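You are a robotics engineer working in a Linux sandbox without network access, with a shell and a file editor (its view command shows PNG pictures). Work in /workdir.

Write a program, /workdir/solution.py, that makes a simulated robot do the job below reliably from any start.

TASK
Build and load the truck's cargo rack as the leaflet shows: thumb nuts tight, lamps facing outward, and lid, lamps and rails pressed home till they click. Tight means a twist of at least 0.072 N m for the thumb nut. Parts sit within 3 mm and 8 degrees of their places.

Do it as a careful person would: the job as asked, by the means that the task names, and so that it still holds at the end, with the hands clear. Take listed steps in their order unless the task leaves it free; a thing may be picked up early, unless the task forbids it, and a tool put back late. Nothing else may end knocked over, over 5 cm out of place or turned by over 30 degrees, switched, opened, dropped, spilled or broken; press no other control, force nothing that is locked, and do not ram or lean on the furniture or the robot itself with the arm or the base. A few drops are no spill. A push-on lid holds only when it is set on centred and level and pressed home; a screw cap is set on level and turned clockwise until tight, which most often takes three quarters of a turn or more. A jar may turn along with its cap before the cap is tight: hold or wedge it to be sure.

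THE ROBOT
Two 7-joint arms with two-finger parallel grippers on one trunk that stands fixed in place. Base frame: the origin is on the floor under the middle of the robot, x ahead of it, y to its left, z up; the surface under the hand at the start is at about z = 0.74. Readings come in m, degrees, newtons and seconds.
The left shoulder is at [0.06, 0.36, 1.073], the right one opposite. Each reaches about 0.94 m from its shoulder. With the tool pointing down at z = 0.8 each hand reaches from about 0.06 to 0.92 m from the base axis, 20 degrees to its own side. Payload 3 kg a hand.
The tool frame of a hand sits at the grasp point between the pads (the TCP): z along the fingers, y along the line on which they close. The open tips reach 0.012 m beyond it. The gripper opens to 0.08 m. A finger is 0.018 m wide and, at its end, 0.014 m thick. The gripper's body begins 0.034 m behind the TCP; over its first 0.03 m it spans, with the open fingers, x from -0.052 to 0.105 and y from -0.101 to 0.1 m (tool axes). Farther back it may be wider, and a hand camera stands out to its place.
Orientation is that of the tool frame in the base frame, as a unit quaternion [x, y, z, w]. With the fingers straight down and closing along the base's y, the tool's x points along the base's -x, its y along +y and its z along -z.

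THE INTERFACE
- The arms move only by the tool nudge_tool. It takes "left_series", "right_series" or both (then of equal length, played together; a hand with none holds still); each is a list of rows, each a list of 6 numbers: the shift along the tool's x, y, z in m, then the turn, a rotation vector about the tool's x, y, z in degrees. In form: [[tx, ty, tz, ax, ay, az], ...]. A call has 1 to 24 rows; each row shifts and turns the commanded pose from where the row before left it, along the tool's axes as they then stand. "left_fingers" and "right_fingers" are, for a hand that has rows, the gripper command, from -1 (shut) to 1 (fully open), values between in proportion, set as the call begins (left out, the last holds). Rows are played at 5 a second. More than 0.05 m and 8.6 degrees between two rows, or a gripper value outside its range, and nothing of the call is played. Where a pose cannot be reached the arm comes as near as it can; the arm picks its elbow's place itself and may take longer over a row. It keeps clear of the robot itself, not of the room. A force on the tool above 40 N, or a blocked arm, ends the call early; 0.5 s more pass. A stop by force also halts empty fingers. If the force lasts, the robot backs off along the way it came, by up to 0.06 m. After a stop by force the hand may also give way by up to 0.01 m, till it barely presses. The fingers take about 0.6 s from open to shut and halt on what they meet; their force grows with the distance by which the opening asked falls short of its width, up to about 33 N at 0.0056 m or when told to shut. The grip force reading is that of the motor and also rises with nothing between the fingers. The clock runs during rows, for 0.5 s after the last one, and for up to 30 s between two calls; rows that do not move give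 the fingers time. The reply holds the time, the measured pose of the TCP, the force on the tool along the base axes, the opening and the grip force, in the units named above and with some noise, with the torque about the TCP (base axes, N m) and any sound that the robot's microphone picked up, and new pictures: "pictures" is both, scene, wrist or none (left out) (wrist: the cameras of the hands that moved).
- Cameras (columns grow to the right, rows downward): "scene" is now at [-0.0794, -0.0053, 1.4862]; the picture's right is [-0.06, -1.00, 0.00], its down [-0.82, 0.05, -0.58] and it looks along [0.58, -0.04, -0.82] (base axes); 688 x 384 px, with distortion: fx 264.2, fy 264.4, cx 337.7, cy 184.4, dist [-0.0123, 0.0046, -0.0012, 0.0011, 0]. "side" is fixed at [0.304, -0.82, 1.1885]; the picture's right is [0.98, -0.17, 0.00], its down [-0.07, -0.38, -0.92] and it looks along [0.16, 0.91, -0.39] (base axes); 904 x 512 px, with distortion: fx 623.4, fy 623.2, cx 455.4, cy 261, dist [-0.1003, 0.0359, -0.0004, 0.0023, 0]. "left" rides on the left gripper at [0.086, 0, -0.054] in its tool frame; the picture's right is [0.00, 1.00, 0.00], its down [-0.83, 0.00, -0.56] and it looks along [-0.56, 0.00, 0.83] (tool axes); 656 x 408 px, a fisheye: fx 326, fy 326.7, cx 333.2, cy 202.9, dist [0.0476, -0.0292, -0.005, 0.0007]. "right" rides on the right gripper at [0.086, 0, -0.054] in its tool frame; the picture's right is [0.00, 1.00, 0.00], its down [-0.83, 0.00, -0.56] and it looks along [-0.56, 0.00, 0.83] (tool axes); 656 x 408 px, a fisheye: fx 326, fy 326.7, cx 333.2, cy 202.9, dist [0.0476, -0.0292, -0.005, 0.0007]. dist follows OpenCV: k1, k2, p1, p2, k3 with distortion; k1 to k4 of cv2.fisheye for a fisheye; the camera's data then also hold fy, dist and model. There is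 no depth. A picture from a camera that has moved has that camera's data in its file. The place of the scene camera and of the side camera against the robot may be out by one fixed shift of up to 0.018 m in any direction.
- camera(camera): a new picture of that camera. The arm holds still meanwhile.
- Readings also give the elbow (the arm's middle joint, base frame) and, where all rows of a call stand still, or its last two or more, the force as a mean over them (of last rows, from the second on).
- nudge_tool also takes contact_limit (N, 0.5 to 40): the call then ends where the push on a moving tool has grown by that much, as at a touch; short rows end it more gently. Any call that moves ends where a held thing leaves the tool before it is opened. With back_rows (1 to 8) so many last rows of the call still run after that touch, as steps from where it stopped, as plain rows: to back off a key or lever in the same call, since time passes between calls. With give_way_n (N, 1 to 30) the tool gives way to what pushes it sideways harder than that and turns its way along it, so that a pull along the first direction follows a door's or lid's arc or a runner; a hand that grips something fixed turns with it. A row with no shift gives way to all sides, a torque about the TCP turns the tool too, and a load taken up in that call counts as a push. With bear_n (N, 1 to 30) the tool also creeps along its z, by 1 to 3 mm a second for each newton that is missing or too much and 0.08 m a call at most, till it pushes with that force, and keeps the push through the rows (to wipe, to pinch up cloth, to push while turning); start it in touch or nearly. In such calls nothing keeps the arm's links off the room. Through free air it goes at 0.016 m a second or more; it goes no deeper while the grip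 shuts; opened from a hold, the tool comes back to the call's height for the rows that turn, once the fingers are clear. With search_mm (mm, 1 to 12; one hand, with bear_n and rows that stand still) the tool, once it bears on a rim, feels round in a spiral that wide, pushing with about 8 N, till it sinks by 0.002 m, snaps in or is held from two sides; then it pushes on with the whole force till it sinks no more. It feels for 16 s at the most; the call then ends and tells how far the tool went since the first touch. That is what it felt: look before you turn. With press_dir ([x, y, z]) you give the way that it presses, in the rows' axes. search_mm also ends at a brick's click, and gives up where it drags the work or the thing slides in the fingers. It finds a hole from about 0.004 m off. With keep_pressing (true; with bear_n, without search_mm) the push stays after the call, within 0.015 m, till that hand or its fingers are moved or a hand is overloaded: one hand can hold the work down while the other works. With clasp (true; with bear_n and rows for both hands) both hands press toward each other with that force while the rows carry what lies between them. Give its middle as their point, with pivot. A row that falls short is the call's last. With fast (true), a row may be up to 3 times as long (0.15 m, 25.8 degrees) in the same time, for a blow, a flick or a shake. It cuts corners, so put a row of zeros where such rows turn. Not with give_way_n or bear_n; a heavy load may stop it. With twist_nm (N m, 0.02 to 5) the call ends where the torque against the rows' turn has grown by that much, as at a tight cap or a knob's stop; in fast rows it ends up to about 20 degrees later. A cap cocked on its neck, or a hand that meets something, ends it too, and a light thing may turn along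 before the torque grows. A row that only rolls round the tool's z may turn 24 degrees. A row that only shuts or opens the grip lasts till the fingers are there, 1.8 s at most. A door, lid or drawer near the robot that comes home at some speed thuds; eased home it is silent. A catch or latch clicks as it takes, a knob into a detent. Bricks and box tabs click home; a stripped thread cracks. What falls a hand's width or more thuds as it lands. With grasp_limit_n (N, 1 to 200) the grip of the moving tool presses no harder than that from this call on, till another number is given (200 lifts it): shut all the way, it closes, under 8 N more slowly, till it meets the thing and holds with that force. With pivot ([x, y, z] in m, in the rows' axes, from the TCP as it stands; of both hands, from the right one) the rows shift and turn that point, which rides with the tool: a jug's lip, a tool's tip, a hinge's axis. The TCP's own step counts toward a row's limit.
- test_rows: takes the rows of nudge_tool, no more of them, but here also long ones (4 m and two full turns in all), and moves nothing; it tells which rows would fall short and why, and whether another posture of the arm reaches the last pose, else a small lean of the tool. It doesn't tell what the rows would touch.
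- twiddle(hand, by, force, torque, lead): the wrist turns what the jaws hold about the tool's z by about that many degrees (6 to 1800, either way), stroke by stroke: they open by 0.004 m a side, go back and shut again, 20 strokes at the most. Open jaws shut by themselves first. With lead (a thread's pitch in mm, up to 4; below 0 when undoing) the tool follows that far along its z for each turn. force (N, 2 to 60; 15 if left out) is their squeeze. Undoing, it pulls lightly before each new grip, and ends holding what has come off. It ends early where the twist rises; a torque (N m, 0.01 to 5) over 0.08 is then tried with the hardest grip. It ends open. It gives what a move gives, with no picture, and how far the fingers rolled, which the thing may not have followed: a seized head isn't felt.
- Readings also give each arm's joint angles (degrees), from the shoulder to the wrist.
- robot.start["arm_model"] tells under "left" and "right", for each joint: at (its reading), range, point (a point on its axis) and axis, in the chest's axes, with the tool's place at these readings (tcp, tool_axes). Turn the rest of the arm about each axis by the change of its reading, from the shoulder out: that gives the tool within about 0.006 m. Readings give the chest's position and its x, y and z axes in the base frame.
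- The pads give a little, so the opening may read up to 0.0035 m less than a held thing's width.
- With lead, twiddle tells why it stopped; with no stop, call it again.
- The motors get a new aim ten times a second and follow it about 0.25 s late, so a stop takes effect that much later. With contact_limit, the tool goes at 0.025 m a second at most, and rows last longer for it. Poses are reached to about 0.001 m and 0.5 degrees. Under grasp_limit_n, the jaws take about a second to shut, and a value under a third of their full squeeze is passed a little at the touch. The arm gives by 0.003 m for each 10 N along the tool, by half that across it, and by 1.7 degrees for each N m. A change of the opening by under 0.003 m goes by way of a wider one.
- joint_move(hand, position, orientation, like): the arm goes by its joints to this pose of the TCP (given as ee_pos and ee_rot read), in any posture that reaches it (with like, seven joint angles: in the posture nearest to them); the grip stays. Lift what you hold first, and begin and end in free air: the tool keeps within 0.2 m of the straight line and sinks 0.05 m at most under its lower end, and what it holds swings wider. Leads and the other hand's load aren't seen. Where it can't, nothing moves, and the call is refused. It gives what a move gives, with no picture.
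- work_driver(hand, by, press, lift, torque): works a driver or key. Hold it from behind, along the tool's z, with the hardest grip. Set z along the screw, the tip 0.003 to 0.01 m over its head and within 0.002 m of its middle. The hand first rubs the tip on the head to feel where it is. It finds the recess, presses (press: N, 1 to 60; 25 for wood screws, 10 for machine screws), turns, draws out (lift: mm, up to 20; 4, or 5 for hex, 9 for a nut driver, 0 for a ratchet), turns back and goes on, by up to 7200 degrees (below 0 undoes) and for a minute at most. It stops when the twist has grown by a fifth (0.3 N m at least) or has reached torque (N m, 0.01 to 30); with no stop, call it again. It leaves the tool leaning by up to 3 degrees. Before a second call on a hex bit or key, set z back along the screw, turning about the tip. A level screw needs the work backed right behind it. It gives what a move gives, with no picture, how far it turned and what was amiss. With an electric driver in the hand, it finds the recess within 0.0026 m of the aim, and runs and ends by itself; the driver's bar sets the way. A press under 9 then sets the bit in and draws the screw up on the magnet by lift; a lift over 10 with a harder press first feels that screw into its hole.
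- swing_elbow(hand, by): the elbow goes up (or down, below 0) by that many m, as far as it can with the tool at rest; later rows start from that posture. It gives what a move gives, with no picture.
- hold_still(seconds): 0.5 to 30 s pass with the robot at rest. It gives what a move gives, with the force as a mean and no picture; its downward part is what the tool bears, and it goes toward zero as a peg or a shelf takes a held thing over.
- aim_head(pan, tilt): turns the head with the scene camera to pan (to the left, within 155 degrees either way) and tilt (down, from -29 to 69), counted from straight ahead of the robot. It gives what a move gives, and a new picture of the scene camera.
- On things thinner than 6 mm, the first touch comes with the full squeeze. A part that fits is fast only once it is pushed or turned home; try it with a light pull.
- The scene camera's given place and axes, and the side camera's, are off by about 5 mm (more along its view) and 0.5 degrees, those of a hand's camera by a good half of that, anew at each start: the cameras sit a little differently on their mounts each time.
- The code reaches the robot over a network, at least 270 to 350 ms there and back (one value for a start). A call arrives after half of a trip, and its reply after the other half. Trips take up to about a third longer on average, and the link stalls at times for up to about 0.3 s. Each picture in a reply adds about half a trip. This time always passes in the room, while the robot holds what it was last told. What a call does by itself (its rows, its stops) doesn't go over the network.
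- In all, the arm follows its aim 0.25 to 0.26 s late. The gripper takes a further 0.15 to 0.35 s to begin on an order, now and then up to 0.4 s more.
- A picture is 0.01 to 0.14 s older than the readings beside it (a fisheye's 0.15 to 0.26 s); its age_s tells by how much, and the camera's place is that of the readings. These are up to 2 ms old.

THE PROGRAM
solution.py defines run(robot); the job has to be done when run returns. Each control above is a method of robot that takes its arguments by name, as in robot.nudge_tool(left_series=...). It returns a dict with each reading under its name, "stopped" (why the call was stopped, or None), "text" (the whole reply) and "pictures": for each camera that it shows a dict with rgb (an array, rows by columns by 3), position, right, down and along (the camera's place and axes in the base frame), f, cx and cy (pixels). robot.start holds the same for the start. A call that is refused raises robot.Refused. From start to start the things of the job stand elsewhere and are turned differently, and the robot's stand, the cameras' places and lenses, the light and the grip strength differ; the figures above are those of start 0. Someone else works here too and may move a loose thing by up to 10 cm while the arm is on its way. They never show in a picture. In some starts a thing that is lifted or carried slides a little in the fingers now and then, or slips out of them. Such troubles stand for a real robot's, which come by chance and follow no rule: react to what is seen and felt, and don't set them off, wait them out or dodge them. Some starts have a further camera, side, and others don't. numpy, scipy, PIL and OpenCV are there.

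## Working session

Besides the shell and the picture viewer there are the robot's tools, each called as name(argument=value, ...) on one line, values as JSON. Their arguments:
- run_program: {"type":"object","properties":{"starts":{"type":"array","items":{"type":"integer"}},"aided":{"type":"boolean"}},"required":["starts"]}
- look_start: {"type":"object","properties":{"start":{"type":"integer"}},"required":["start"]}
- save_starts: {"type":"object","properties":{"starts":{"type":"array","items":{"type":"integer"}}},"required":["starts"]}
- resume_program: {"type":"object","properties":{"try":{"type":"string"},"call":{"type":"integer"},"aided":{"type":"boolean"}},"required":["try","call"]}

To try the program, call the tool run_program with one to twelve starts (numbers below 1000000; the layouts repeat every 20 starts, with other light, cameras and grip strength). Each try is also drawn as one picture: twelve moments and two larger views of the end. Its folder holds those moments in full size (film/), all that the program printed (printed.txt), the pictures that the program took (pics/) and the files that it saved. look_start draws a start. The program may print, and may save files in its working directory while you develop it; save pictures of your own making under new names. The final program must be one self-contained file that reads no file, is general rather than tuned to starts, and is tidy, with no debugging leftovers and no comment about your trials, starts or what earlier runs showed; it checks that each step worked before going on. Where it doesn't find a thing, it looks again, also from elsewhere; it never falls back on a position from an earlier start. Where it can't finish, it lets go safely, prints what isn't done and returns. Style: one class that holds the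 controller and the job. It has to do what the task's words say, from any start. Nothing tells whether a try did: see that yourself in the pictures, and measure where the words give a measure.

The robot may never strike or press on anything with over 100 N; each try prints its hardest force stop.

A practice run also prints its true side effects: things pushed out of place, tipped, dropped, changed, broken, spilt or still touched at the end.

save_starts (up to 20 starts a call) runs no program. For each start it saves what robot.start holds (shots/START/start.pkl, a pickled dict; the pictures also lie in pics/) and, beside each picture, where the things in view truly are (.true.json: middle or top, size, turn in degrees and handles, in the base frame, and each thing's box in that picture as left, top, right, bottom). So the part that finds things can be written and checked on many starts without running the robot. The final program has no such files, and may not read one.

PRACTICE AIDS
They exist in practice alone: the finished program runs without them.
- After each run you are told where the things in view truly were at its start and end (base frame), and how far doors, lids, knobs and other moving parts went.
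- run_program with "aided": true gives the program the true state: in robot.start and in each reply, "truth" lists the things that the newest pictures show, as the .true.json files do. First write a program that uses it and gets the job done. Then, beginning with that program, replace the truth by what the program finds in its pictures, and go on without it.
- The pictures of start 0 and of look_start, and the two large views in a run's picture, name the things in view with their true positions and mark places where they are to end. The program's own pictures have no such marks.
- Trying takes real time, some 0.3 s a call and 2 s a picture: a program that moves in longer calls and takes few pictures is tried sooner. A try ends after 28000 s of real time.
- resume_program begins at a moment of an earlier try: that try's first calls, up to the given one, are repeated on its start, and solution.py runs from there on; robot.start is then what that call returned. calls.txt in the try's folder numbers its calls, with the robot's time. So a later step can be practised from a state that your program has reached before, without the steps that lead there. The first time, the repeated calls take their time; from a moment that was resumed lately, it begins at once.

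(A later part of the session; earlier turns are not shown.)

```bash
cd /workdir/dev; cat p3.py p4.py
```

```text
# ---------------------------------------------------------------- finding things

CELL = 0.003
TABLE = np.moveaxis(np.mgrid[0.2:0.93:CELL, -0.54:0.6:CELL, 0:1][..., 0], 0, -1)


def new_thing(kind, pose):
    """A part in a hand has that hand; one that is mounted has its step and its place on the deck."""
    return Bag(kind=kind, model=kind.model, pose=pose, score=0, hand=None, step=None, place=None,
               examined=False, doubtful=False, steady=True, rolled=0)


def middle_of(thing):
    return apply(thing.pose, thing.model.middle)


def best_first(things):
    return sorted(things, key=lambda thing: -thing.score)


def best_views(views, thing, count):
    """The nearest views that show a thing well inside the picture and clear of the fingers."""
    def distance(view):
        middle = apply(seen_pose(view, thing), thing.model.middle)
        uv = pixels(view, middle)
        plain = in_picture(view, uv, 25) and (uv[1] < 265 or abs(uv[0] - view.centre[0]) < 80)
        return norm(middle) + (0 if plain else 1)
    return [view for view in sorted(views, key=distance)[:count] if distance(view) < 1]


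def patch(view, thing, scene, room=1.0):
    """What a picture shows round a thing, and what the rest of the scene would show there."""
    middle = apply(seen_pose(view, thing), thing.model.middle)
    half = (room * thing.model.radius + 5 * MM) / norm(middle)
    marks = np.linspace(-half, half, int(np.clip(2 * half * view.focal[0], 16, 40 + 500 * thing.model.radius)))
    right = unit(np.cross([0, 1, 0], middle))
    rays = unit(unit(middle) + marks[:, None] * right + marks[:, None, None] * np.cross(unit(middle), right))
    uv = pixels(view, rays)
    blur = max(0.6, 0.9 / ((marks[1] - marks[0]) * view.focal[0]))
    rest = trace(view, [t for t in [*view.fingers, *scene] if t is not thing], rays.reshape(-1, 3))
    return Bag(view=view, rays=rays, seen=features(sample(view.image, uv)), rest=rest, blur=blur,
               valid=in_picture(view, uv))


def merit(patches, thing):
    """How much better the pictures are explained with a thing than without it, up to 1."""
    gain, stake = 0, 1e-6
    for p in patches:
        colour, depth = trace(p.view, [thing], p.rays.reshape(-1, 3), p.rest)
        near = cv2.dilate((depth < p.rest[1]).reshape(p.valid.shape).astype(np.uint8), np.ones((7, 7))) * p.valid
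        with_it, without = (unlike(p.seen, features(cv2.GaussianBlur(c.reshape(p.rays.shape), (0, 0), p.blur)))
                            for c in (colour, p.rest[0]))
        gain += ((without - with_it) * near).sum()
        stake += ((np.maximum(without, with_it) + 0.05) * near).sum()
    return gain / stake


def over_table(view, cells, steep=0.6):
    """Which cells over the table a picture shows, their rays, their distances and their features."""
    eye = eye_pose(view)
    seen = apply(inv(eye), cells)
    far, uv = norm(seen, axis=-1), pixels(view, seen)
    shown = in_picture(view, uv) & (eye[2, 3] - cells[..., 2] > steep * far)
    column, row = np.rint(uv[shown]).astype(int).T
    return shown, unit(seen[shown]), far[shown], features(view.image[row, column])


def evidence(views, scene, paints, cells):
    """For each cell, how much better one of the paints explains the pictures than the scene does."""
    total, count = np.zeros((2, *cells.shape[:2]), np.float32)
    wanted = features(0.95 * np.array([[PAINTS[paint]] for paint in paints]))
    for view in views:
        shown, rays, far, seen = over_table(view, cells)
        colour, depth = trace(view, [*view.fingers, *scene], rays)
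        free = depth > far - 5 * MM
        off = unlike(seen, wanted).min(0)
        total[shown] += (unlike(seen, features(colour)) - off) * (1 - off) * free
        count[shown] += free
    return total / (count + 0.3)


def peaks(field, length, width):
    """Cells and headings where an oblong of that size stands out from all four of its sides, best first."""
    radius = np.hypot(length, width) / 2
    marks = np.arange(-int(radius / CELL) - 5, int(radius / CELL) + 6) * CELL
    yaws = np.arange(0, 180, min(30, 6 * MM / radius / DEG))
    scores = []
    for yaw in yaws * DEG:
        u = marks[:, None] * np.cos(yaw) + marks * np.sin(yaw)
        v = marks * np.cos(yaw) - marks[:, None] * np.sin(yaw)
        within = abs(u) < length / 2, abs(v) < width / 2
        shapes = [within[0] & within[1]]
        shapes += [within[1] & (abs(s * u - length / 2 - 9 * MM) < 4 * MM) for s in (-1, 1)]
        shapes += [within[0] & (abs(s * v - width / 2 - 9 * MM) < 4 * MM) for s in (-1, 1)]
        inside, *sides = (cv2.filter2D(field, -1, (k / k.sum()).astype(np.float32)) for k in shapes)
        scores.append(np.minimum(2 * inside, inside - np.max(sides, 0)))
    score, turn = np.max(scores, 0), np.argmax(scores, 0)
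    cells = zip(*np.nonzero((score == ndimage.maximum_filter(score, 9)) & (score > 0.03)))
    return [(cell, yaws[turn[cell]]) for cell in sorted(cells, key=lambda cell: -score[cell])]


def settle(thing, starts, views, scene, limits, reach):
    """Fits a thing from several poses and keeps the best. Returns how well it agrees, up to 1."""
    thing.pose = starts[0]
    if not views:
        return 0
    middles = [apply(seen_pose(views[0], t), t.model.middle) for t in [thing, *scene]]
    scene = [t for t, middle in zip(scene, middles[1:])
             if norm(middle - middles[0]) < t.model.radius + thing.model.radius + 0.05]
    patches = [patch(view, thing, scene) for view in views]
    for reaches, keep in (((reach, reach, 0.6 * reach), 3), ((0.6 * reach, 3, 2, 2), 1)):
        results = []
        for start in starts:
            thing.pose = start
            share = fit([(view, thing) for view in views], [(thing, limits)], scene, reaches)
            results.append(((share + merit(patches, thing)) / 2, thing.pose))
        scores, starts = zip(*sorted(results, key=lambda result: -result[0])[:keep])
    thing.pose = starts[0]
    return scores[0]


def discover(kind, tries, views, scene, ground, rest, limits):
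    """Things of a kind that rest on the ground in that way and that the scene doesn't hold yet, best first."""
    size = np.ptp(apply(rest, kind.model.corners), axis=0)
    turns = np.arange(0, 360 if tilt(rest) else kind.period or 1, 45 if kind.model.radius < 0.04 else 180)
    found = []
    field = evidence(views, scene, kind.paints, ground + [0, 0, 0.7 * size[2]])
    for cell, yaw in [peak for peak in peaks(field, *size[:2]) if np.isfinite(ground[peak[0]][2])][:tries]:
        starts = [frame(ground[cell], yaw + turn) @ rest for turn in turns]
        thing = new_thing(kind, starts[0])
        seen = best_views(views, thing, 4)
        thing.score = settle(thing, starts, seen, scene + found, limits, 6 + 40 * kind.model.radius)
        thing.score *= min(len(seen) / 2, 1)
        if thing.score > 0.2:
            found.append(thing)
    return best_first(found)


def tumbled(kind, views, scene, ground):
    """The likeliest pose of a part that leans on other things, any way up, found by a narrowing random search."""
    cells = ground + np.arange(0.008, 0.05, 0.01)[:, None, None, None] * [0, 0, 1]
    blur = np.median(np.ptp(kind.model.corners, axis=0)) / 4 / CELL
    field = np.array([ndimage.gaussian_filter(evidence(views, scene, kind.paints, level), blur) for level in cells])
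    centre = np.nan_to_num(cells.reshape(-1, 3)[field.argmax()]) - [0, 0, 4 * MM]
    middle, chance = frame(kind.model.middle), np.random.default_rng(0)
    thing = new_thing(kind, frame(centre) @ inv(middle))
    patches = [patch(view, thing, scene, 1.4) for view in views]

    def fitness(pose):
        thing.pose = pose
        return merit(patches, thing)

    poses = [thing.pose] * 30
    for shift, turn in ((3, 120), (4, 25), (3, 15), (2, 8)):
        steps = chance.normal(size=(12, 30, 6)) * spread(shift, turn)
        poses += [pose @ middle @ twist(step) @ inv(middle) for row in steps for pose, step in zip(poses, row)]
        poses = sorted(poses, key=fitness)[-30:]
    thing.score = settle(thing, poses[::-2], views, scene, spread(4, 12), 7)
    return thing


def table_top(views, table):
    """The cells of the table, with no height where they lie off it, and points on the leaflets."""
    cells = TABLE + [0, 0, table]
    white, wood, count = np.zeros((3, *TABLE.shape[:2]))
    for view in views:
        shown, rays, far, hue = over_table(view, cells, 0.5)
        free = trace(view, view.fingers, rays)[1] > far
        white[shown] += free & (hue[:, 1] - hue[:, 0] > 0.15) & (hue[:, 2] > -0.05)
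        wood[shown] += free & (norm(hue[:, :2], axis=1) < 0.12)
        count[shown] += free
    bare = ndimage.binary_opening(wood > 0.6 * count, iterations=2)
    near = ndimage.binary_fill_holes(ndimage.maximum_filter(bare, 37))
    cells[~ndimage.minimum_filter(near, 35), 2] = np.nan
    return cells, leaflets(white > 0.7 * count, wood > 0.6 * count, table)


def leaflets(white, wood, table):
    """Points on the leaflets, which lean back from a line where white meets the wood."""
    foot = (np.roll(white, -2, 0) & np.roll(wood, 2, 0)).astype(np.uint8)
    lines = cv2.HoughLinesP(foot, 1, DEG, 30, minLineLength=int(0.15 / CELL), maxLineGap=int(0.06 / CELL))
    points = [np.zeros((0, 3))]
    for line in [] if lines is None else lines[:, 0]:
        a, b = sorted((TABLE[line[1], line[0]], TABLE[line[3], line[2]]), key=lambda end: end[1])
        along = unit(b - a)
        if along[1] > 0.6:
            slope = np.cross(along, [0, 0, 0.5]) + [0, 0, 0.87]
            s, t = np.meshgrid(np.arange(-0.01, norm(b - a) + 0.015, 0.01), np.arange(0, 0.33, 0.01))
            points.append(a + [0, 0, table] + s.reshape(-1, 1) * along + t.reshape(-1, 1) * slope)
    return np.unique(np.round(np.concatenate(points) / 0.006), axis=0) * 0.006


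# ---------------------------------------------------------------- the parts and their places

DOWN = frame(pitch=180)
ALL_ROUND = range(0, 180, 30)
ON_END, ON_BACK, ON_LEFT, ON_RIGHT, ON_TOP = (90, 0), (-90, 0), (0, -90), (0, 90), (180, 0)


def holds(width, at, yaws=(0,), cost=0.0, rock=0):
    """Ways to hold a part: the middle of the pads in its frame, closing along its y turned by a yaw.
    With rock, the fingers tip the part in its holder by that much about its x as they shut."""
    return [Bag(pose=frame(np.array(at) * MM, yaw + half) @ DOWN, width=width * MM, cost=cost, rock=frame(roll=rock))
            for yaw in yaws for half in (0, 180)]


def resting(model, pitch, roll):
    """The pose in which a model, tipped like that, rests on the origin."""
    corners = apply(frame(pitch=pitch, roll=roll), model.corners)
    low, high = corners.min(0), corners.max(0)
    return frame(-np.r_[(low + high)[:2] / 2, low[2]], 0, pitch, roll)


def kind(name, model, paints, period, ways=(), entry=0, fallen=(), levels=(0,), click=False, floor=0):
    """period: the turn that leaves it the same (0: round); entry: how far it goes into its place;
    fallen: the pitches and rolls at which it may lie; levels: how high over the table it may stand."""
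    return Bag(name=name, model=model, paints=paints.split(), period=period, holds=ways, entry=entry * MM, click=click,
               rests=[resting(model, *tipped) for tipped in ((0, 0), *fallen)], levels=np.array(levels) * MM,
               floor=floor * MM)


PLATFORM = kind('deck', DECK, 'grey', 360, floor=TOP)
HOLDERS = {name: kind('holder', model, 'beech', 180, floor=floor) for name, model, floor in
           (('sand ladder', LADDER_HOLDER, 10), ('rail', RAIL_HOLDER, 5), ('lamp', LAMP_HOLDER, 5))}
KINDS = {k.name: k for k in [
    kind('sand ladder', LADDER, 'orange', 180, holds(30, (0, 0, 4.5)), 23, levels=(10, 0)),
    kind('thumb nut', NUT, 'brass gleam', 0, holds(21.8, (0, 0, 12), ALL_ROUND), 13, [(52, 0), ON_END, ON_TOP]),
    *[kind(paint + ' can', model, paint, 360, holds(16.6, (-2, 0, 35)) + holds(34.2, (0, 0, 33), [90], 1), 10,
           [ON_END, ON_BACK, ON_LEFT, ON_RIGHT]) for paint, model in CANS.items()],
    kind('cool box', BOX, 'teal', 180, holds(33.3, (0, 0, 21)) + holds(56, (0, 0, 21), [90], 8), 6.3,
         [ON_END, ON_RIGHT, ON_TOP]),
    kind('lid', LID, 'white', 180, holds(36.2, (0, 0, 15.5)) + holds(56, (0, 0, 15.5), [90], 4), 6,
         [ON_END, ON_TOP], click=True),
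    kind('gas bottle', BOTTLE, 'yellow', 0, holds(25.2, (0, 0, 26), ALL_ROUND), 9, [ON_END, ON_TOP]),
    kind('extinguisher', EXTINGUISHER, 'red white', 360, holds(13.8, (0, 0, 27), ALL_ROUND), 11.4, [ON_END]),
    kind('rail', RAIL, 'black', 180, [way for x, rock in product(range(-54, 55, 18), (0, -5, 5))
                                      for way in holds(6, (x, 0, 36), cost=abs(x) / 7 + abs(rock), rock=rock)],
         9.5, [ON_RIGHT], (5,), click=True),
    kind('lamp', LAMP, 'black lens', 360, holds(13.8, (0, 0, 24), [90]) + holds(20.4, (0, 0, 24), cost=6), 9.5,
         [ON_END, ON_BACK, (0, -72), (0, 72)], (0, 6), click=True),
    kind('tool chest', CHEST, 'tan', 180, holds(21.8, (0, 0, 17), [90]) + holds(44, (0, 0, 17.5), cost=1), 5.7,
         [ON_END, ON_RIGHT, (156, 0)])]}

# The leaflet's steps: what goes where on the deck (x, y, height over the table).
STEPS = [(KINDS[name], frame(np.array(at) * MM)) for name, at in [
    *[('sand ladder', (-14, 33, z)) for z in (22, 27)],
    *[('thumb nut', (*at, 32)) for at in STUDS],
    *[(paint + ' can', (*at, TOP)) for paint, at in CAN_PLACES.items()],
    ('cool box', (*BOX_PLACE, TOP)),
    ('lid', (*BOX_PLACE, TOP + 24.3)),
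    ('tool chest', (*CHEST_PLACE, TOP)),
    ('extinguisher', (*EXTINGUISHER_PLACE, TOP)),
    ('gas bottle', (*BOTTLE_PLACE, TOP)),
    *[('lamp', (*at, TOP)) for at in LAMP_PLACES],
    *[('rail', (*at, TOP)) for at in RAIL_PLACES]]]


def over_deck(deck, points):
    return (abs(apply(inv(deck.pose), points)[..., :2]) < DECK.corners[:, :2].max(0)).all(-1)


def bed(part, table):
    """Lays a part exactly in the way of resting on the table or in its holder that it is close to, if any."""
    middle = middle_of(part)
    for rest in part.kind.rests:
        up = part.pose[:3, :3] @ rest[2, :3]
        if up[2] > np.cos(8 * DEG):
            pose = frame(middle) @ twist(np.r_[0, 0, 0, np.cross(up, [0, 0, 1])]) @ frame(-middle) @ part.pose
            gaps = table + np.r_[0, part.kind.levels] - apply(pose, part.model.corners)[:, 2].min()
            if abs(gaps).min() < 3 * MM:
                part.pose = raised(pose, gaps[abs(gaps).argmin()])
                return True
    return False


def is_at(part, goal):
    """Whether a part sits in that place, or loosely on it."""
    off = inv(goal) @ part.pose
    period = part.kind.period
    turned = period and abs((heading(off) + period / 2) % period - period / 2) > 15
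    return norm(off[:2, 3]) < 3 * MM and abs(off[2, 3] - 3 * MM) < 6 * MM and tilt(off) < 10 and not turned


# ---------------------------------------------------------------- room for the hand

def surface(thing):
    """Points on a thing as seen from above."""
    corners = apply(thing.pose, thing.model.corners)
    low, high = corners.min(0), corners.max(0)
    eye = (low + high) / 2 + [0, 0, 3]
    grid = np.mgrid[low[0]:high[0]:4 * MM, low[1]:high[1]:4 * MM, low[2]:low[2] + 1].reshape(3, -1).T
    rays = unit(grid - eye)
    depth = cast(thing.model, apply(inv(thing.pose), eye), rays @ thing.pose[:3, :3])[1]
    met = np.isfinite(depth)
    return np.r_[corners, eye + rays[met] * depth[met, None]]


PALM = np.array([[(-32, -101, -100), (32, 101, -34)], [(-52, -22, -90), (0, 22, -48)],
                 [(0, -22, -95), (106, 22, -44)], [(-55, -55, -330), (55, 55, -100)]]) * MM


def hand_boxes(width, opening):
    """Boxes round the hand as it opens from a width, as lowest and highest corners in the tool frame."""
    near, far = width / MM / 2 + 1, opening / MM / 2
    fingers = []
    for thick, low, high in ((15, -7, 12), (19, -14, -7), (23, -21, -14), (27, -34, -21)):
        fingers += [[(-9, near, low), (9, far + thick, high)], [(-9, -far - thick, low), (9, -near, high)]]
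    return np.r_[PALM, np.array(fingers) * MM]


def clearance(tool, boxes, points):
    local = apply(inv(tool), points)
    local = local[(abs(local[:, :2]) < 0.13).all(1) & (local[:, 2] < 0.04), None]
    gaps = np.maximum(np.maximum(boxes[:, 0] - local, local - boxes[:, 1]), 0)
    return np.sqrt((gaps ** 2).sum(2).min(initial=0.02 ** 2))


def lowest(tool, boxes):
    return tool[2, 3] + (boxes * tool[2, :3]).min(1).sum(1).min()


def grips(part, table):
    """Poses of the tool in a part's frame that hold it as it lies now: upright or leaning, deep or by the tips."""
    own = surface(part)
    for hold in part.kind.holds:
        up = (part.pose @ hold.pose)[2, :3]
        leans = (-30, -15, 0, 15, 30, 45, 60) if tilt(part.pose) > 25 else (-30, -15, 0, 15, 30)
        for lean in leans if abs(up[1]) < 0.5 else ():
            deep = part.pose @ hold.pose @ frame(pitch=np.arctan2(-up[0], -up[2]) / DEG + lean) @ frame((0, 0, -4 * MM))
            least = max(min(abs(lean) / 7, 3) * MM, table + 1.5 * MM - lowest(deep, hand_boxes(0, hold.width)))
            for more in (0, 3, 6):
                lift = least + more * MM
                tool = raised(deep, lift)
                local = apply(inv(tool), own)
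                caught = local[abs(local[:, 0]) < 9 * MM, 2].min(initial=1) < 7.5 * MM
                if caught and lift < (9 if more else 14) * MM and clearance(tool, PALM, own) > 3 * MM:
                    pose = inv(part.pose) @ tool
                    yield Bag(pose=pose, onset=hold.rock @ pose, width=hold.width, cost=hold.cost + abs(lean) / 5 + more)


def easy_yaw(hand, wrist):
    """The tool's heading at which the wrist is in the middle of its range."""
    return np.arctan2(wrist[1] - hand.shoulder[1], wrist[0] - hand.shoulder[0]) / DEG - 45 * hand.side


def tool_yaw(hand, tool):
    """The tool's heading, counted the way round that the wrist can turn, and the wrist's room to its stops."""
    middle = easy_yaw(hand, tool[:3, 3] - 0.21 * tool[:3, 2])
    off = (np.arctan2(-tool[0, 1], tool[1, 1]) / DEG - middle + 180) % 360 - 180
    return middle + off, 164 - abs(off)


def swivel(hand, tool, elbow):
    """How far the elbow has wandered to the side of the way from the shoulder to the wrist."""
    return abs(unit(np.cross([0, 0, 1], tool[:3, 3] - 0.21 * tool[:3, 2] - hand.shoulder)) @ (elbow - hand.shoulder))


def stretch(hand, tool):
    """How far the wrist is from the shoulder."""
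    out = tool[:3, 3] - 0.21 * tool[:3, 2] - hand.shoulder
    level = out * [1, 1, 0]
    return norm(out - 0.088 * unit(level - (level @ tool[:3, 2]) * tool[:3, 2]))


# ---------------------------------------------------------------- rows

STILL = [[0.0] * 6]
ROW_UNITS = np.array([1, 1, 1, DEG, DEG, DEG])


def between(hand, start, goal, marks):
    """Poses along a straight way, with the wrist turning the way round that it can."""
    a, b = (tool_yaw(hand, pose)[0] for pose in (start, goal))
    lean = frame(yaw=-a)[:3, :3] @ start[:3, :3]
    change = Rotation.from_matrix(lean.T @ frame(yaw=-b)[:3, :3] @ goal[:3, :3]).as_rotvec()
    poses = [frame(start[:3, 3] + (goal[:3, 3] - start[:3, 3]) * s, a + (b - a) * s) for s in marks]
    for pose, s in zip(poses, marks):
        pose[:3, :3] = pose[:3, :3] @ lean @ Rotation.from_rotvec(change * s).as_matrix()
    return poses


def rows_of(poses):
    return [(untwist(inv(a) @ b) / ROW_UNITS).tolist() for a, b in zip(poses, poses[1:])]


def eased(hand, start, goal, count=2):
    """Rows for a straight way that begins and ends gently."""
    steps = np.array(rows_of(between(hand, start, goal, np.linspace(0, 1, 11))))
    way, turn = norm(steps[:, :3], axis=1).sum(), norm(steps[:, 3:], axis=1).sum()
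    count = int(np.clip(max(2.5 + way / 0.04, 2.5 + turn / 13, count), 2, 22))
    return rows_of(between(hand, start, goal, (1 - np.cos(np.linspace(0, np.pi, count + 1))) / 2))


def roll(by, step):
    """Rows that turn the tool about its z, clockwise as seen from behind it."""
    count = int(abs(by) / step + 0.999) or 1
    return [[0, 0, 0, 0, 0, float(by / count)]] * count
```

```bash
cd /workdir/dev; sed -n 1,380p p5.py
```

```text
# ---------------------------------------------------------------- the job

TRAVEL = 0.125          # height of the TCP over the table on the way
GIVE = 0.37 * MM        # how far the arm yields to each newton
THREAD = 4.3 * MM       # how far a nut goes down its stud
LEAD = 0.8 * MM / 360   # for each degree
FIRM_TWIST = 0.14
CLASH = 30              # the effort of a pose in which the hand touches something
FOLDED, STRETCHED = 0.232, 0.712    # how near to its shoulder a wrist can be, and how far
TRIES = 6


class Setback(Exception):
    """A step hasn't gone as it should."""


class RackBuilder:
    def __init__(self, robot):
        self.robot = robot
        self.reading = dict(robot.start)
        self.hands = [Bag(name=name, side=side, shoulder=np.array([0.06, 0.36 * side, 1.073]), parked=False,
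                          pressed=False, camera=Bag(pose=MOUNT), wood=np.array([130, 110, 85], np.float32))
                      for name, side in (('left', 1), ('right', -1))]
        for hand in self.hands:
            hand.aim = self.tool(hand)
        self.table = 0.74
        self.deck = None
        self.scene = []
        self.cells = TABLE + [0, 0, self.table]
        self.boards = np.zeros((0, 3))
        self.spots = []
        self.mishaps = []
        self.lost_at = np.array([0.5, 0, 0.74])
        self.clicks = 0
        self.done = set()
        self.silent = []
        self.inspected = False

    # ------------------------------------------------------------ moving

    def tool(self, hand):
        pose = frame(self.reading[hand.name + '_ee_pos'])
        pose[:3, :3] = Rotation.from_quat(self.reading[hand.name + '_ee_rot']).as_matrix()
        return pose

    def width(self, hand):
        return self.reading[hand.name + '_gripper_width']

    def support(self, hand):
        return self.reading[hand.name + '_ft_force'][2]

    def order(self, control, **arguments):
        try:
            return getattr(self.robot, control)(**arguments)
        except self.robot.Refused as refusal:
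            raise Setback('a move was refused: %s' % refusal)

    def mishap(self, hand, pose, what):
        """Remembers a pose in which something went wrong, so that the next plan differs."""
        self.mishaps.append((hand, self.aloft(pose)))
        return Setback(what)

    def play(self, series, **options):
        """Plays the rows of one or both hands, and keeps track of the poses that they are told and of clicks."""
        reply = self.order('nudge_tool', **{hand.name + '_series': rows for hand, rows in series}, **options)
        self.reading.update(reply)
        heard = str(reply.get('heard', ''))
        self.clicks += heard.count('snap') - heard.count('pop')
        for hand, rows in series:
            hand.parked = False
            for row in rows:
                hand.aim = hand.aim @ twist(row * ROW_UNITS)
            miss = untwist(inv(hand.aim) @ self.tool(hand))
            hand.astray = norm(miss[:3]) > 0.008 or norm(miss[3:]) > 4 * DEG
            if reply['stopped']:
                hand.aim = self.tool(hand)
            elif 'bear_n' in options:
                hand.aim = raised(self.tool(hand), -GIVE * max(self.support(hand), 0))
            elif np.any(rows):
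                hand.aim = hand.aim @ twist(miss * (1 if hand.astray or hand.pressed else 0.25))
            hand.pressed = 'bear_n' in options or hand.pressed and not np.any(rows)
        return reply

    def nudge(self, hand, rows, opening=None, **options):
        if opening is not None:
            options[hand.name + '_fingers'] = float(np.clip(opening / 0.04 - 1, -1, 1))
        return self.play([(hand, rows)], **options)

    def move(self, hand, *goals, opening=None, look=False):
        """Goes through the goals in straight lines; with look, returns a view from the last one."""
        calls = [[]]
        for start, goal in zip([hand.aim, *goals], goals):
            rows = eased(hand, start, goal)
            if len(calls[-1]) + len(rows) > 22:
                calls.append([])
            calls[-1] += rows
        for rows in calls:
            last = look and rows is calls[-1]
            long = (norm(np.reshape(rows, (-1, 2, 3)), axis=2) > [0.048, 8.4]).any()
            reply = self.nudge(hand, rows + STILL * 2 * last, opening, fast=bool(long),
                               pictures='wrist' if last else 'none')
            if reply['stopped'] and self.width(hand) < 2 * MM:
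                raise Setback(reply['stopped'])
            if reply['stopped'] or hand.astray:
                raise self.mishap(hand, goals[-1], reply['stopped'] or 'the hand fell short of its goal')
        return view_of(reply, hand) if look else None

    def feel(self, hand, goal, limit):
        """Goes slowly to the goal; tells whether the hand met that force on the way."""
        count = int(np.clip(norm(goal[:3, 3] - hand.aim[:3, 3]) / 0.0025, 1, 23)) + 1
        rows = rows_of(between(hand, hand.aim, goal, np.linspace(0, 1, count + 1)))
        stopped = self.nudge(hand, rows, contact_limit=limit)['stopped']
        if hand.astray and not stopped:
            raise self.mishap(hand, goal, 'the hand fell short of its goal')
        return bool(stopped)

    def push(self, hand, force, way=0):
        """Sinks by about so much till it bears with that force, giving way to the sides."""
        for _ in range(3):
            reply = self.nudge(hand, STILL * min(10 + int(way / 0.003), 24), bear_n=force, give_way_n=1,
                               press_dir=(-hand.aim[2, :3]).tolist())
            if reply['stopped'] or self.support(hand) > 0.45 * force:
                return

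    def relax(self, hand):
        """Takes the strain of a push out of the arm."""
        self.nudge(hand, STILL * 6, bear_n=1.5, give_way_n=1, press_dir=(-hand.aim[2, :3]).tolist())

    def aloft(self, tool):
        return raised(tool, max(0, self.table + TRAVEL - tool[2, 3]))

    def route(self, hand, start, goal):
        """Poses that lead up from a start, clear of the leaflets and of the own shoulder, and down to a goal."""
        def room(stops):
            return min(min(clearance(pose, boxes, self.boards), stretch(hand, pose) - FOLDED)
                       for a, b in zip(stops, stops[1:]) for pose in between(hand, a, b, np.linspace(0.1, 0.9, 9)))

        loads = [apply(t.pose, t.model.corners) for t in self.scene if t.hand is hand]
        boxes = np.array([*hand_boxes(0, 0.08), *[(load.min(0), load.max(0)) for load in loads]])
        up, over = self.aloft(start), self.aloft(goal)
        ways = [[up, over]]
        ways += [[up, frame((x, 0, 0)) @ between(hand, up, over, [0.5])[0], over] for x in (0.06, 0.12)]
        ways += [[up, frame((x, 0, 0)) @ up, frame((x, 0, 0)) @ over, over] for x in (-0.06, -0.12)]
        stops = [start, *max(ways, key=room), goal]
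        return [b for a, b in zip(stops, stops[1:]) if not np.allclose(a, b, atol=2e-3)] or [goal]

    def travel(self, hand, goal, **options):
        self.make_way(hand)
        return self.move(hand, *self.route(hand, hand.aim, goal), **options)

    def make_way(self, hand):
        """Takes the other hand away, and brings this one's elbow back up if it has wandered."""
        self.park(self.hands[hand is self.hands[0]])
        tool = self.tool(hand)
        if tool[2, 3] > self.table + TRAVEL - 0.01 and swivel(hand, tool, self.reading[hand.name + '_elbow']) > 0.1:
            note('elbow', swivel(hand, tool, self.reading[hand.name + '_elbow']))
            self.reading.update(self.order('swing_elbow', hand=hand.name, by=0.3))
            hand.aim = self.tool(hand)
            note('elbow', swivel(hand, tool, self.reading[hand.name + '_elbow']), untwist(inv(tool) @ hand.aim) / spread(1, 1))

    def park(self, hand):
        """Takes a hand high up, where the other can pass under it."""
        if not hand.parked:
            place = [0.46, 0.45 * hand.side, 1.3]
            try:
                self.move(hand, *self.route(hand, hand.aim, frame(place) @ DOWN))
            except Setback:
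                self.reading.update(self.order('joint_move', hand=hand.name, position=place, orientation=[0, 1, 0, 0],
                                               like=[-13, -25, 0, 110, 0, 95, -13]))
                hand.aim = self.tool(hand)
            hand.parked = True

    # ------------------------------------------------------------ planning

    def obstacles(self, but=None):
        return np.concatenate([self.boards] + [surface(t) for t in self.scene if t is not but and not t.hand])

    def effort(self, hand, tool, boxes, points):
        """What speaks against a pose of a hand; infinite where it won't do."""
        room, lean = tool_yaw(hand, tool)[1], 180 - tilt(tool)
        near, far = sorted(stretch(hand, pose) for pose in (tool, self.aloft(tool)))
        if room < 12 + lean / 2 or near < FOLDED or far > STRETCHED or lowest(tool, boxes) < self.table + MM:
            return np.inf
        gap = clearance(tool, boxes, points) / MM
        strain = 100 * max(0, FOLDED + 0.05 - near, far - STRETCHED + 0.05) + ((164 - room) / 120) ** 2
        failed = sum(np.exp(-norm(untwist(inv(pose) @ self.aloft(tool)) / spread(15, 20)) ** 2)
                     for other, pose in self.mishaps if other is hand)
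        return (max(0, 10 - gap) ** 2 / 10 + CLASH * (gap < 0.3) + strain + 20 * failed
                + hand.parked * 0.25 + np.interp(-tool[1, 3] * hand.side, (0, 0.18, 0.38), (0, 1, 13)))

    def plan(self, part, goals):
        """The best hand and grip to bring a part to one of the goals, which come with a cost of their own."""
        points = self.obstacles(but=part)
        best = Bag(part=part, cost=np.inf, effort=np.inf)
        for grip in sorted(grips(part, self.table), key=lambda grip: grip.cost):
            boxes = [hand_boxes(grip.width, grip.width + more * MM) for more in (10, 4)]
            for hand in self.hands:
                pick = grip.cost + self.effort(hand, part.pose @ grip.onset, boxes[0], points)
                for goal, cost in goals:
                    if pick + cost < best.cost:
                        effort = pick + self.effort(hand, goal @ grip.pose, boxes[1], points)
                        if effort + cost < best.cost:
                            best = Bag(part=part, hand=hand, grip=grip, goal=goal, cost=effort + cost, effort=effort)
        return best

    def plan_aside(self, part):
        """The best way to bring a part to a free spot on the table, as far toward upright as a hand can."""
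        taken = self.obstacles(but=part)[:, :2]

        def free(spot):
            return min(norm(taken - spot[:2], axis=1).min(), 0.13) - norm(spot[:2] - [0.52, 0]) / 8

        spots = sorted(self.spots, key=free)[-3:] if 0 in part.kind.levels else []
        return self.plan(part, [(raised(frame(spot, yaw) @ rest, fall * MM), tilt(rest) / 2 + fall)
                                for rest in part.kind.rests if tilt(rest) < tilt(part.pose) + 45
                                for fall in (0, 5, 11) for spot in spots for yaw in range(0, 360, 45)])

    def rehearse(self, way):
        """Asks the robot whether the hand can go to the part and on to the goal."""
        hand = way.hand
        self.make_way(hand)
        stops = [hand.aim]
        for tool in (way.part.pose @ way.grip.onset, way.goal @ way.grip.pose):
            stops += self.route(hand, stops[-1], tool)
            rows = [row for a, b in zip(stops, stops[1:]) for row in rows_of(between(hand, a, b, (0, 0.5, 1)))]
            if 'fall short' in self.order('test_rows', **{hand.name + '_series': rows})['text']:
                self.mishap(hand, stops[-1], 'out of reach')
                return False
        return True

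    def sweep(self, point, opening):
        """The hand that can turn best over a point, and the longest run of headings that are free to it."""
        boxes, points = hand_boxes(opening, opening), self.obstacles()
        points = points[norm(points[:, :2] - point[:2], axis=1) > 12 * MM]
        options = []
        for hand in self.hands:
            yaws = easy_yaw(hand, point) + np.arange(-132, 133, 12)
            costs = np.array([self.effort(hand, frame(point, yaw) @ DOWN, boxes, points) for yaw in yaws])
            runs, count = ndimage.label(costs < 12)
            options += [(costs[runs == k].min() - (runs == k).sum() / 2, hand, yaws[runs == k])
                        for k in range(1, count + 1)]
        return min(options, key=lambda option: option[0], default=(0, None, []))[1:]

    # ------------------------------------------------------------ looking

    def survey(self):
        """Pictures of the whole table from both hands, taken from above the leaflets."""
        views = []
        for x, y in ((0.52, 0.115), (0.68, 0.115), (0.36, 0.115), (0.36, -0.115), (0.52, -0.115), (0.68, -0.115)):
            ways = [(hand, hand.aim, frame((x, y + 0.215 * hand.side, 1.04)) @ DOWN @ frame(pitch=15 if x < 0.6 else 10))
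                    for hand in self.hands]
            count = max(len(eased(*way)) for way in ways) + 2
            reply = self.play([(way[0], eased(*way, count) + STILL * 2) for way in ways], fast=True, pictures='wrist',
                              left_fingers=1, right_fingers=1)
            views += [view_of(reply, hand) for hand in self.hands]
        return views

    def look_round(self, point):
        """Close pictures of a place from three sides."""
        point = np.r_[max(point[0], 0.24), point[1], self.table + TRAVEL]
        hand, yaws = self.sweep(point, 0.08)
        return [self.travel(hand, frame(point, yaw) @ DOWN, opening=0.08, look=True)
                for yaw in (np.linspace(yaws[0], yaws[-1], 7)[[1, 3, 5]] if hand else [])]

    def standing(self, sort, tries, views, scene):
        """Things of a kind that stand upright as they are laid out, best first."""
        return discover(sort, tries, views, scene, self.cells + [0, 0, sort.levels[0]], sort.rests[0],
                        spread((5, 5, 1), (0, 0, 15)))

    def find_deck(self, views):
        """The lines on the deck repeat, so fits from all round compete unless the first is very good."""
        for deck in self.standing(PLATFORM, 4, views, [])[:1]:
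            for size in (1, 0.6):
                starts = [deck.pose @ frame((x * size * MM, y * size * MM, 0), yaw * size + half) for x, y, yaw, half
                          in product((-8, 0, 8), (-9, 0, 9), (-4, 0, 4), (0, 180)) if not (half and x)]
                if deck.score < 0.6:
                    deck.score = settle(deck, starts, best_views(views, deck, 4), [], spread((5, 5, 1), (0, 0, 5)), 8)
            if deck.score > 0.3:
                return deck
        raise Setback('the deck is not in sight')

    def calibrate(self, views):
        """Finds how each camera sits on its hand, from the pads and the deck, and the table's height."""
        pairs = []
        for hand in self.hands:
            own = [view for view in views if view.hand is hand]
            mean = Bag(**{**vars(own[0]), 'image': np.mean([view.image for view in own], 0)})
            pairs.append((mean, mean.fingers[0]))
            results = []
            for shift in np.mgrid[-3:4:6, -5:6:5, -6:7:6].reshape(3, -1).T:
                hand.camera.pose = MOUNT @ frame(shift * MM)
                share = fit(pairs[-1:], [(hand.camera, spread(4, 0))], [], (12, 8, 5, 3, 2))
                results.append((share, hand.camera.pose))
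            hand.camera.pose = max(results, key=lambda result: result[0])[1]
        self.deck = self.find_deck(views)
        fit(pairs * 3 + [(view, self.deck) for view in views],
            [(self.deck, spread((10, 10, 3), (0, 0, 5)))] + [(hand.camera, spread(4, 0.4)) for hand in self.hands],
            [], (8, 6, 4, 3, 2, 2))
        self.table = self.deck.pose[2, 3]
        self.scene = [self.deck]

    def take_stock(self):
        """Finds the deck, the leaflets and the parts as they are laid out."""
        views = self.survey()
        self.calibrate(views)
        self.cells, self.boards = table_top(views, self.table)
        for sort in KINDS.values():
            count = sum(step[0] is sort for step in STEPS)
            for part in [t for t in self.standing(sort, count + 5, views, self.scene) if t.score > 0.32][:count]:
                level = min(self.table + sort.levels, key=lambda z: abs(z - part.pose[2, 3]))
                part.pose = raised(part.pose, level - part.pose[2, 3])
                note('found', sort.name, part.score, part.pose[:3, 3], heading(part.pose))
                self.scene.append(part)
                if level == self.table:
                    self.spots.append(part.pose[:3, 3])
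        self.find_missing(views)

    def take_stock_again(self):
        """Looks over the table anew, and searches for each loose part that isn't where it was."""
        views = self.survey()
        try:
            self.follow_deck(best_views(views, self.deck, 4))
        except Setback:
            pose = self.find_deck(views).pose
            pose = pose @ frame(yaw=180 * (pose[:3, 0] @ self.deck.pose[:3, 0] < 0))
            self.deck.pose = raised(pose, self.table - pose[2, 3])
            self.follow_deck(best_views(views, self.deck, 4))
        for part in [t for t in self.scene[1:] if t.step is None]:
            pose = part.pose
            score = settle(part, [pose], best_views(views, part, 4), self.scene, spread((2, 2, 0), (0, 0, 5)), 5)
            note('known', part.kind.name, score)
            if score < 0.3 or part.doubtful:
                self.forget(part)
        self.find_missing(views)

    def find_missing(self, views):
        for sort in KINDS.values():
            for _ in range(sum(step[0] is sort for step in STEPS) - sum(t.kind is sort for t in self.scene)):
                self.search(sort, views)

    def forget(self, part):
        self.scene = [t for t in self.scene if t is not part]
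        self.done.discard(part.step)

    def vacant(self, sort):
        """The first step for that kind that has no part yet."""
        return min(k for k, step in enumerate(STEPS) if step[0] is sort and all(t.step != k for t in self.scene))

    def ground(self):
        cells = self.cells.copy()
        cells[over_deck(self.deck, cells), 2] += TOP * MM
        return cells

    def guesses(self, sort, views, tries):
        """Where and how a missing part may rest, on the table, on the deck or in its place; best first."""
        limits = spread(5, (8, 8, 12 * bool(sort.period)))
        found = [part for rest in sort.rests
                 for part in discover(sort, tries, views, self.scene, self.ground(), rest, limits)]
        goal = self.deck.pose @ STEPS[self.vacant(sort)][1]
        part = new_thing(sort, goal)
        part.score = settle(part, [goal, raised(goal, 5 * MM)], best_views(views, part, 4), self.scene,
                            spread((1, 1, 3), 2), 6)
        return best_first(found + [part])

    def examine(self, sort, point):
        """Works out from close by whether a missing part is about there and how it lies, and enters it."""
        views = self.look_round(point)
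        found = [part for part in self.guesses(sort, views, 3) if norm(middle_of(part)[:2] - point[:2]) < 0.08]
        if views and not (found and found[0].score > 0.5):
            row, column = np.maximum((point - TABLE[0, 0])[:2] / CELL - 24, 0).astype(int)
            found = best_first(found + [tumbled(sort, views, self.scene, self.ground()[row:row + 48, column:column + 48])])
        note('examine', sort.name, point, *[np.r_[t.score, middle_of(t) * 1000, t.pose[2, :3]] for t in found[:3]])
        if not found or found[0].score < 0.27:
            return None
        part, step = found[0], self.vacant(sort)
        part.examined = True
        self.scene.append(part)
        if is_at(part, self.deck.pose @ STEPS[step][1]):
```

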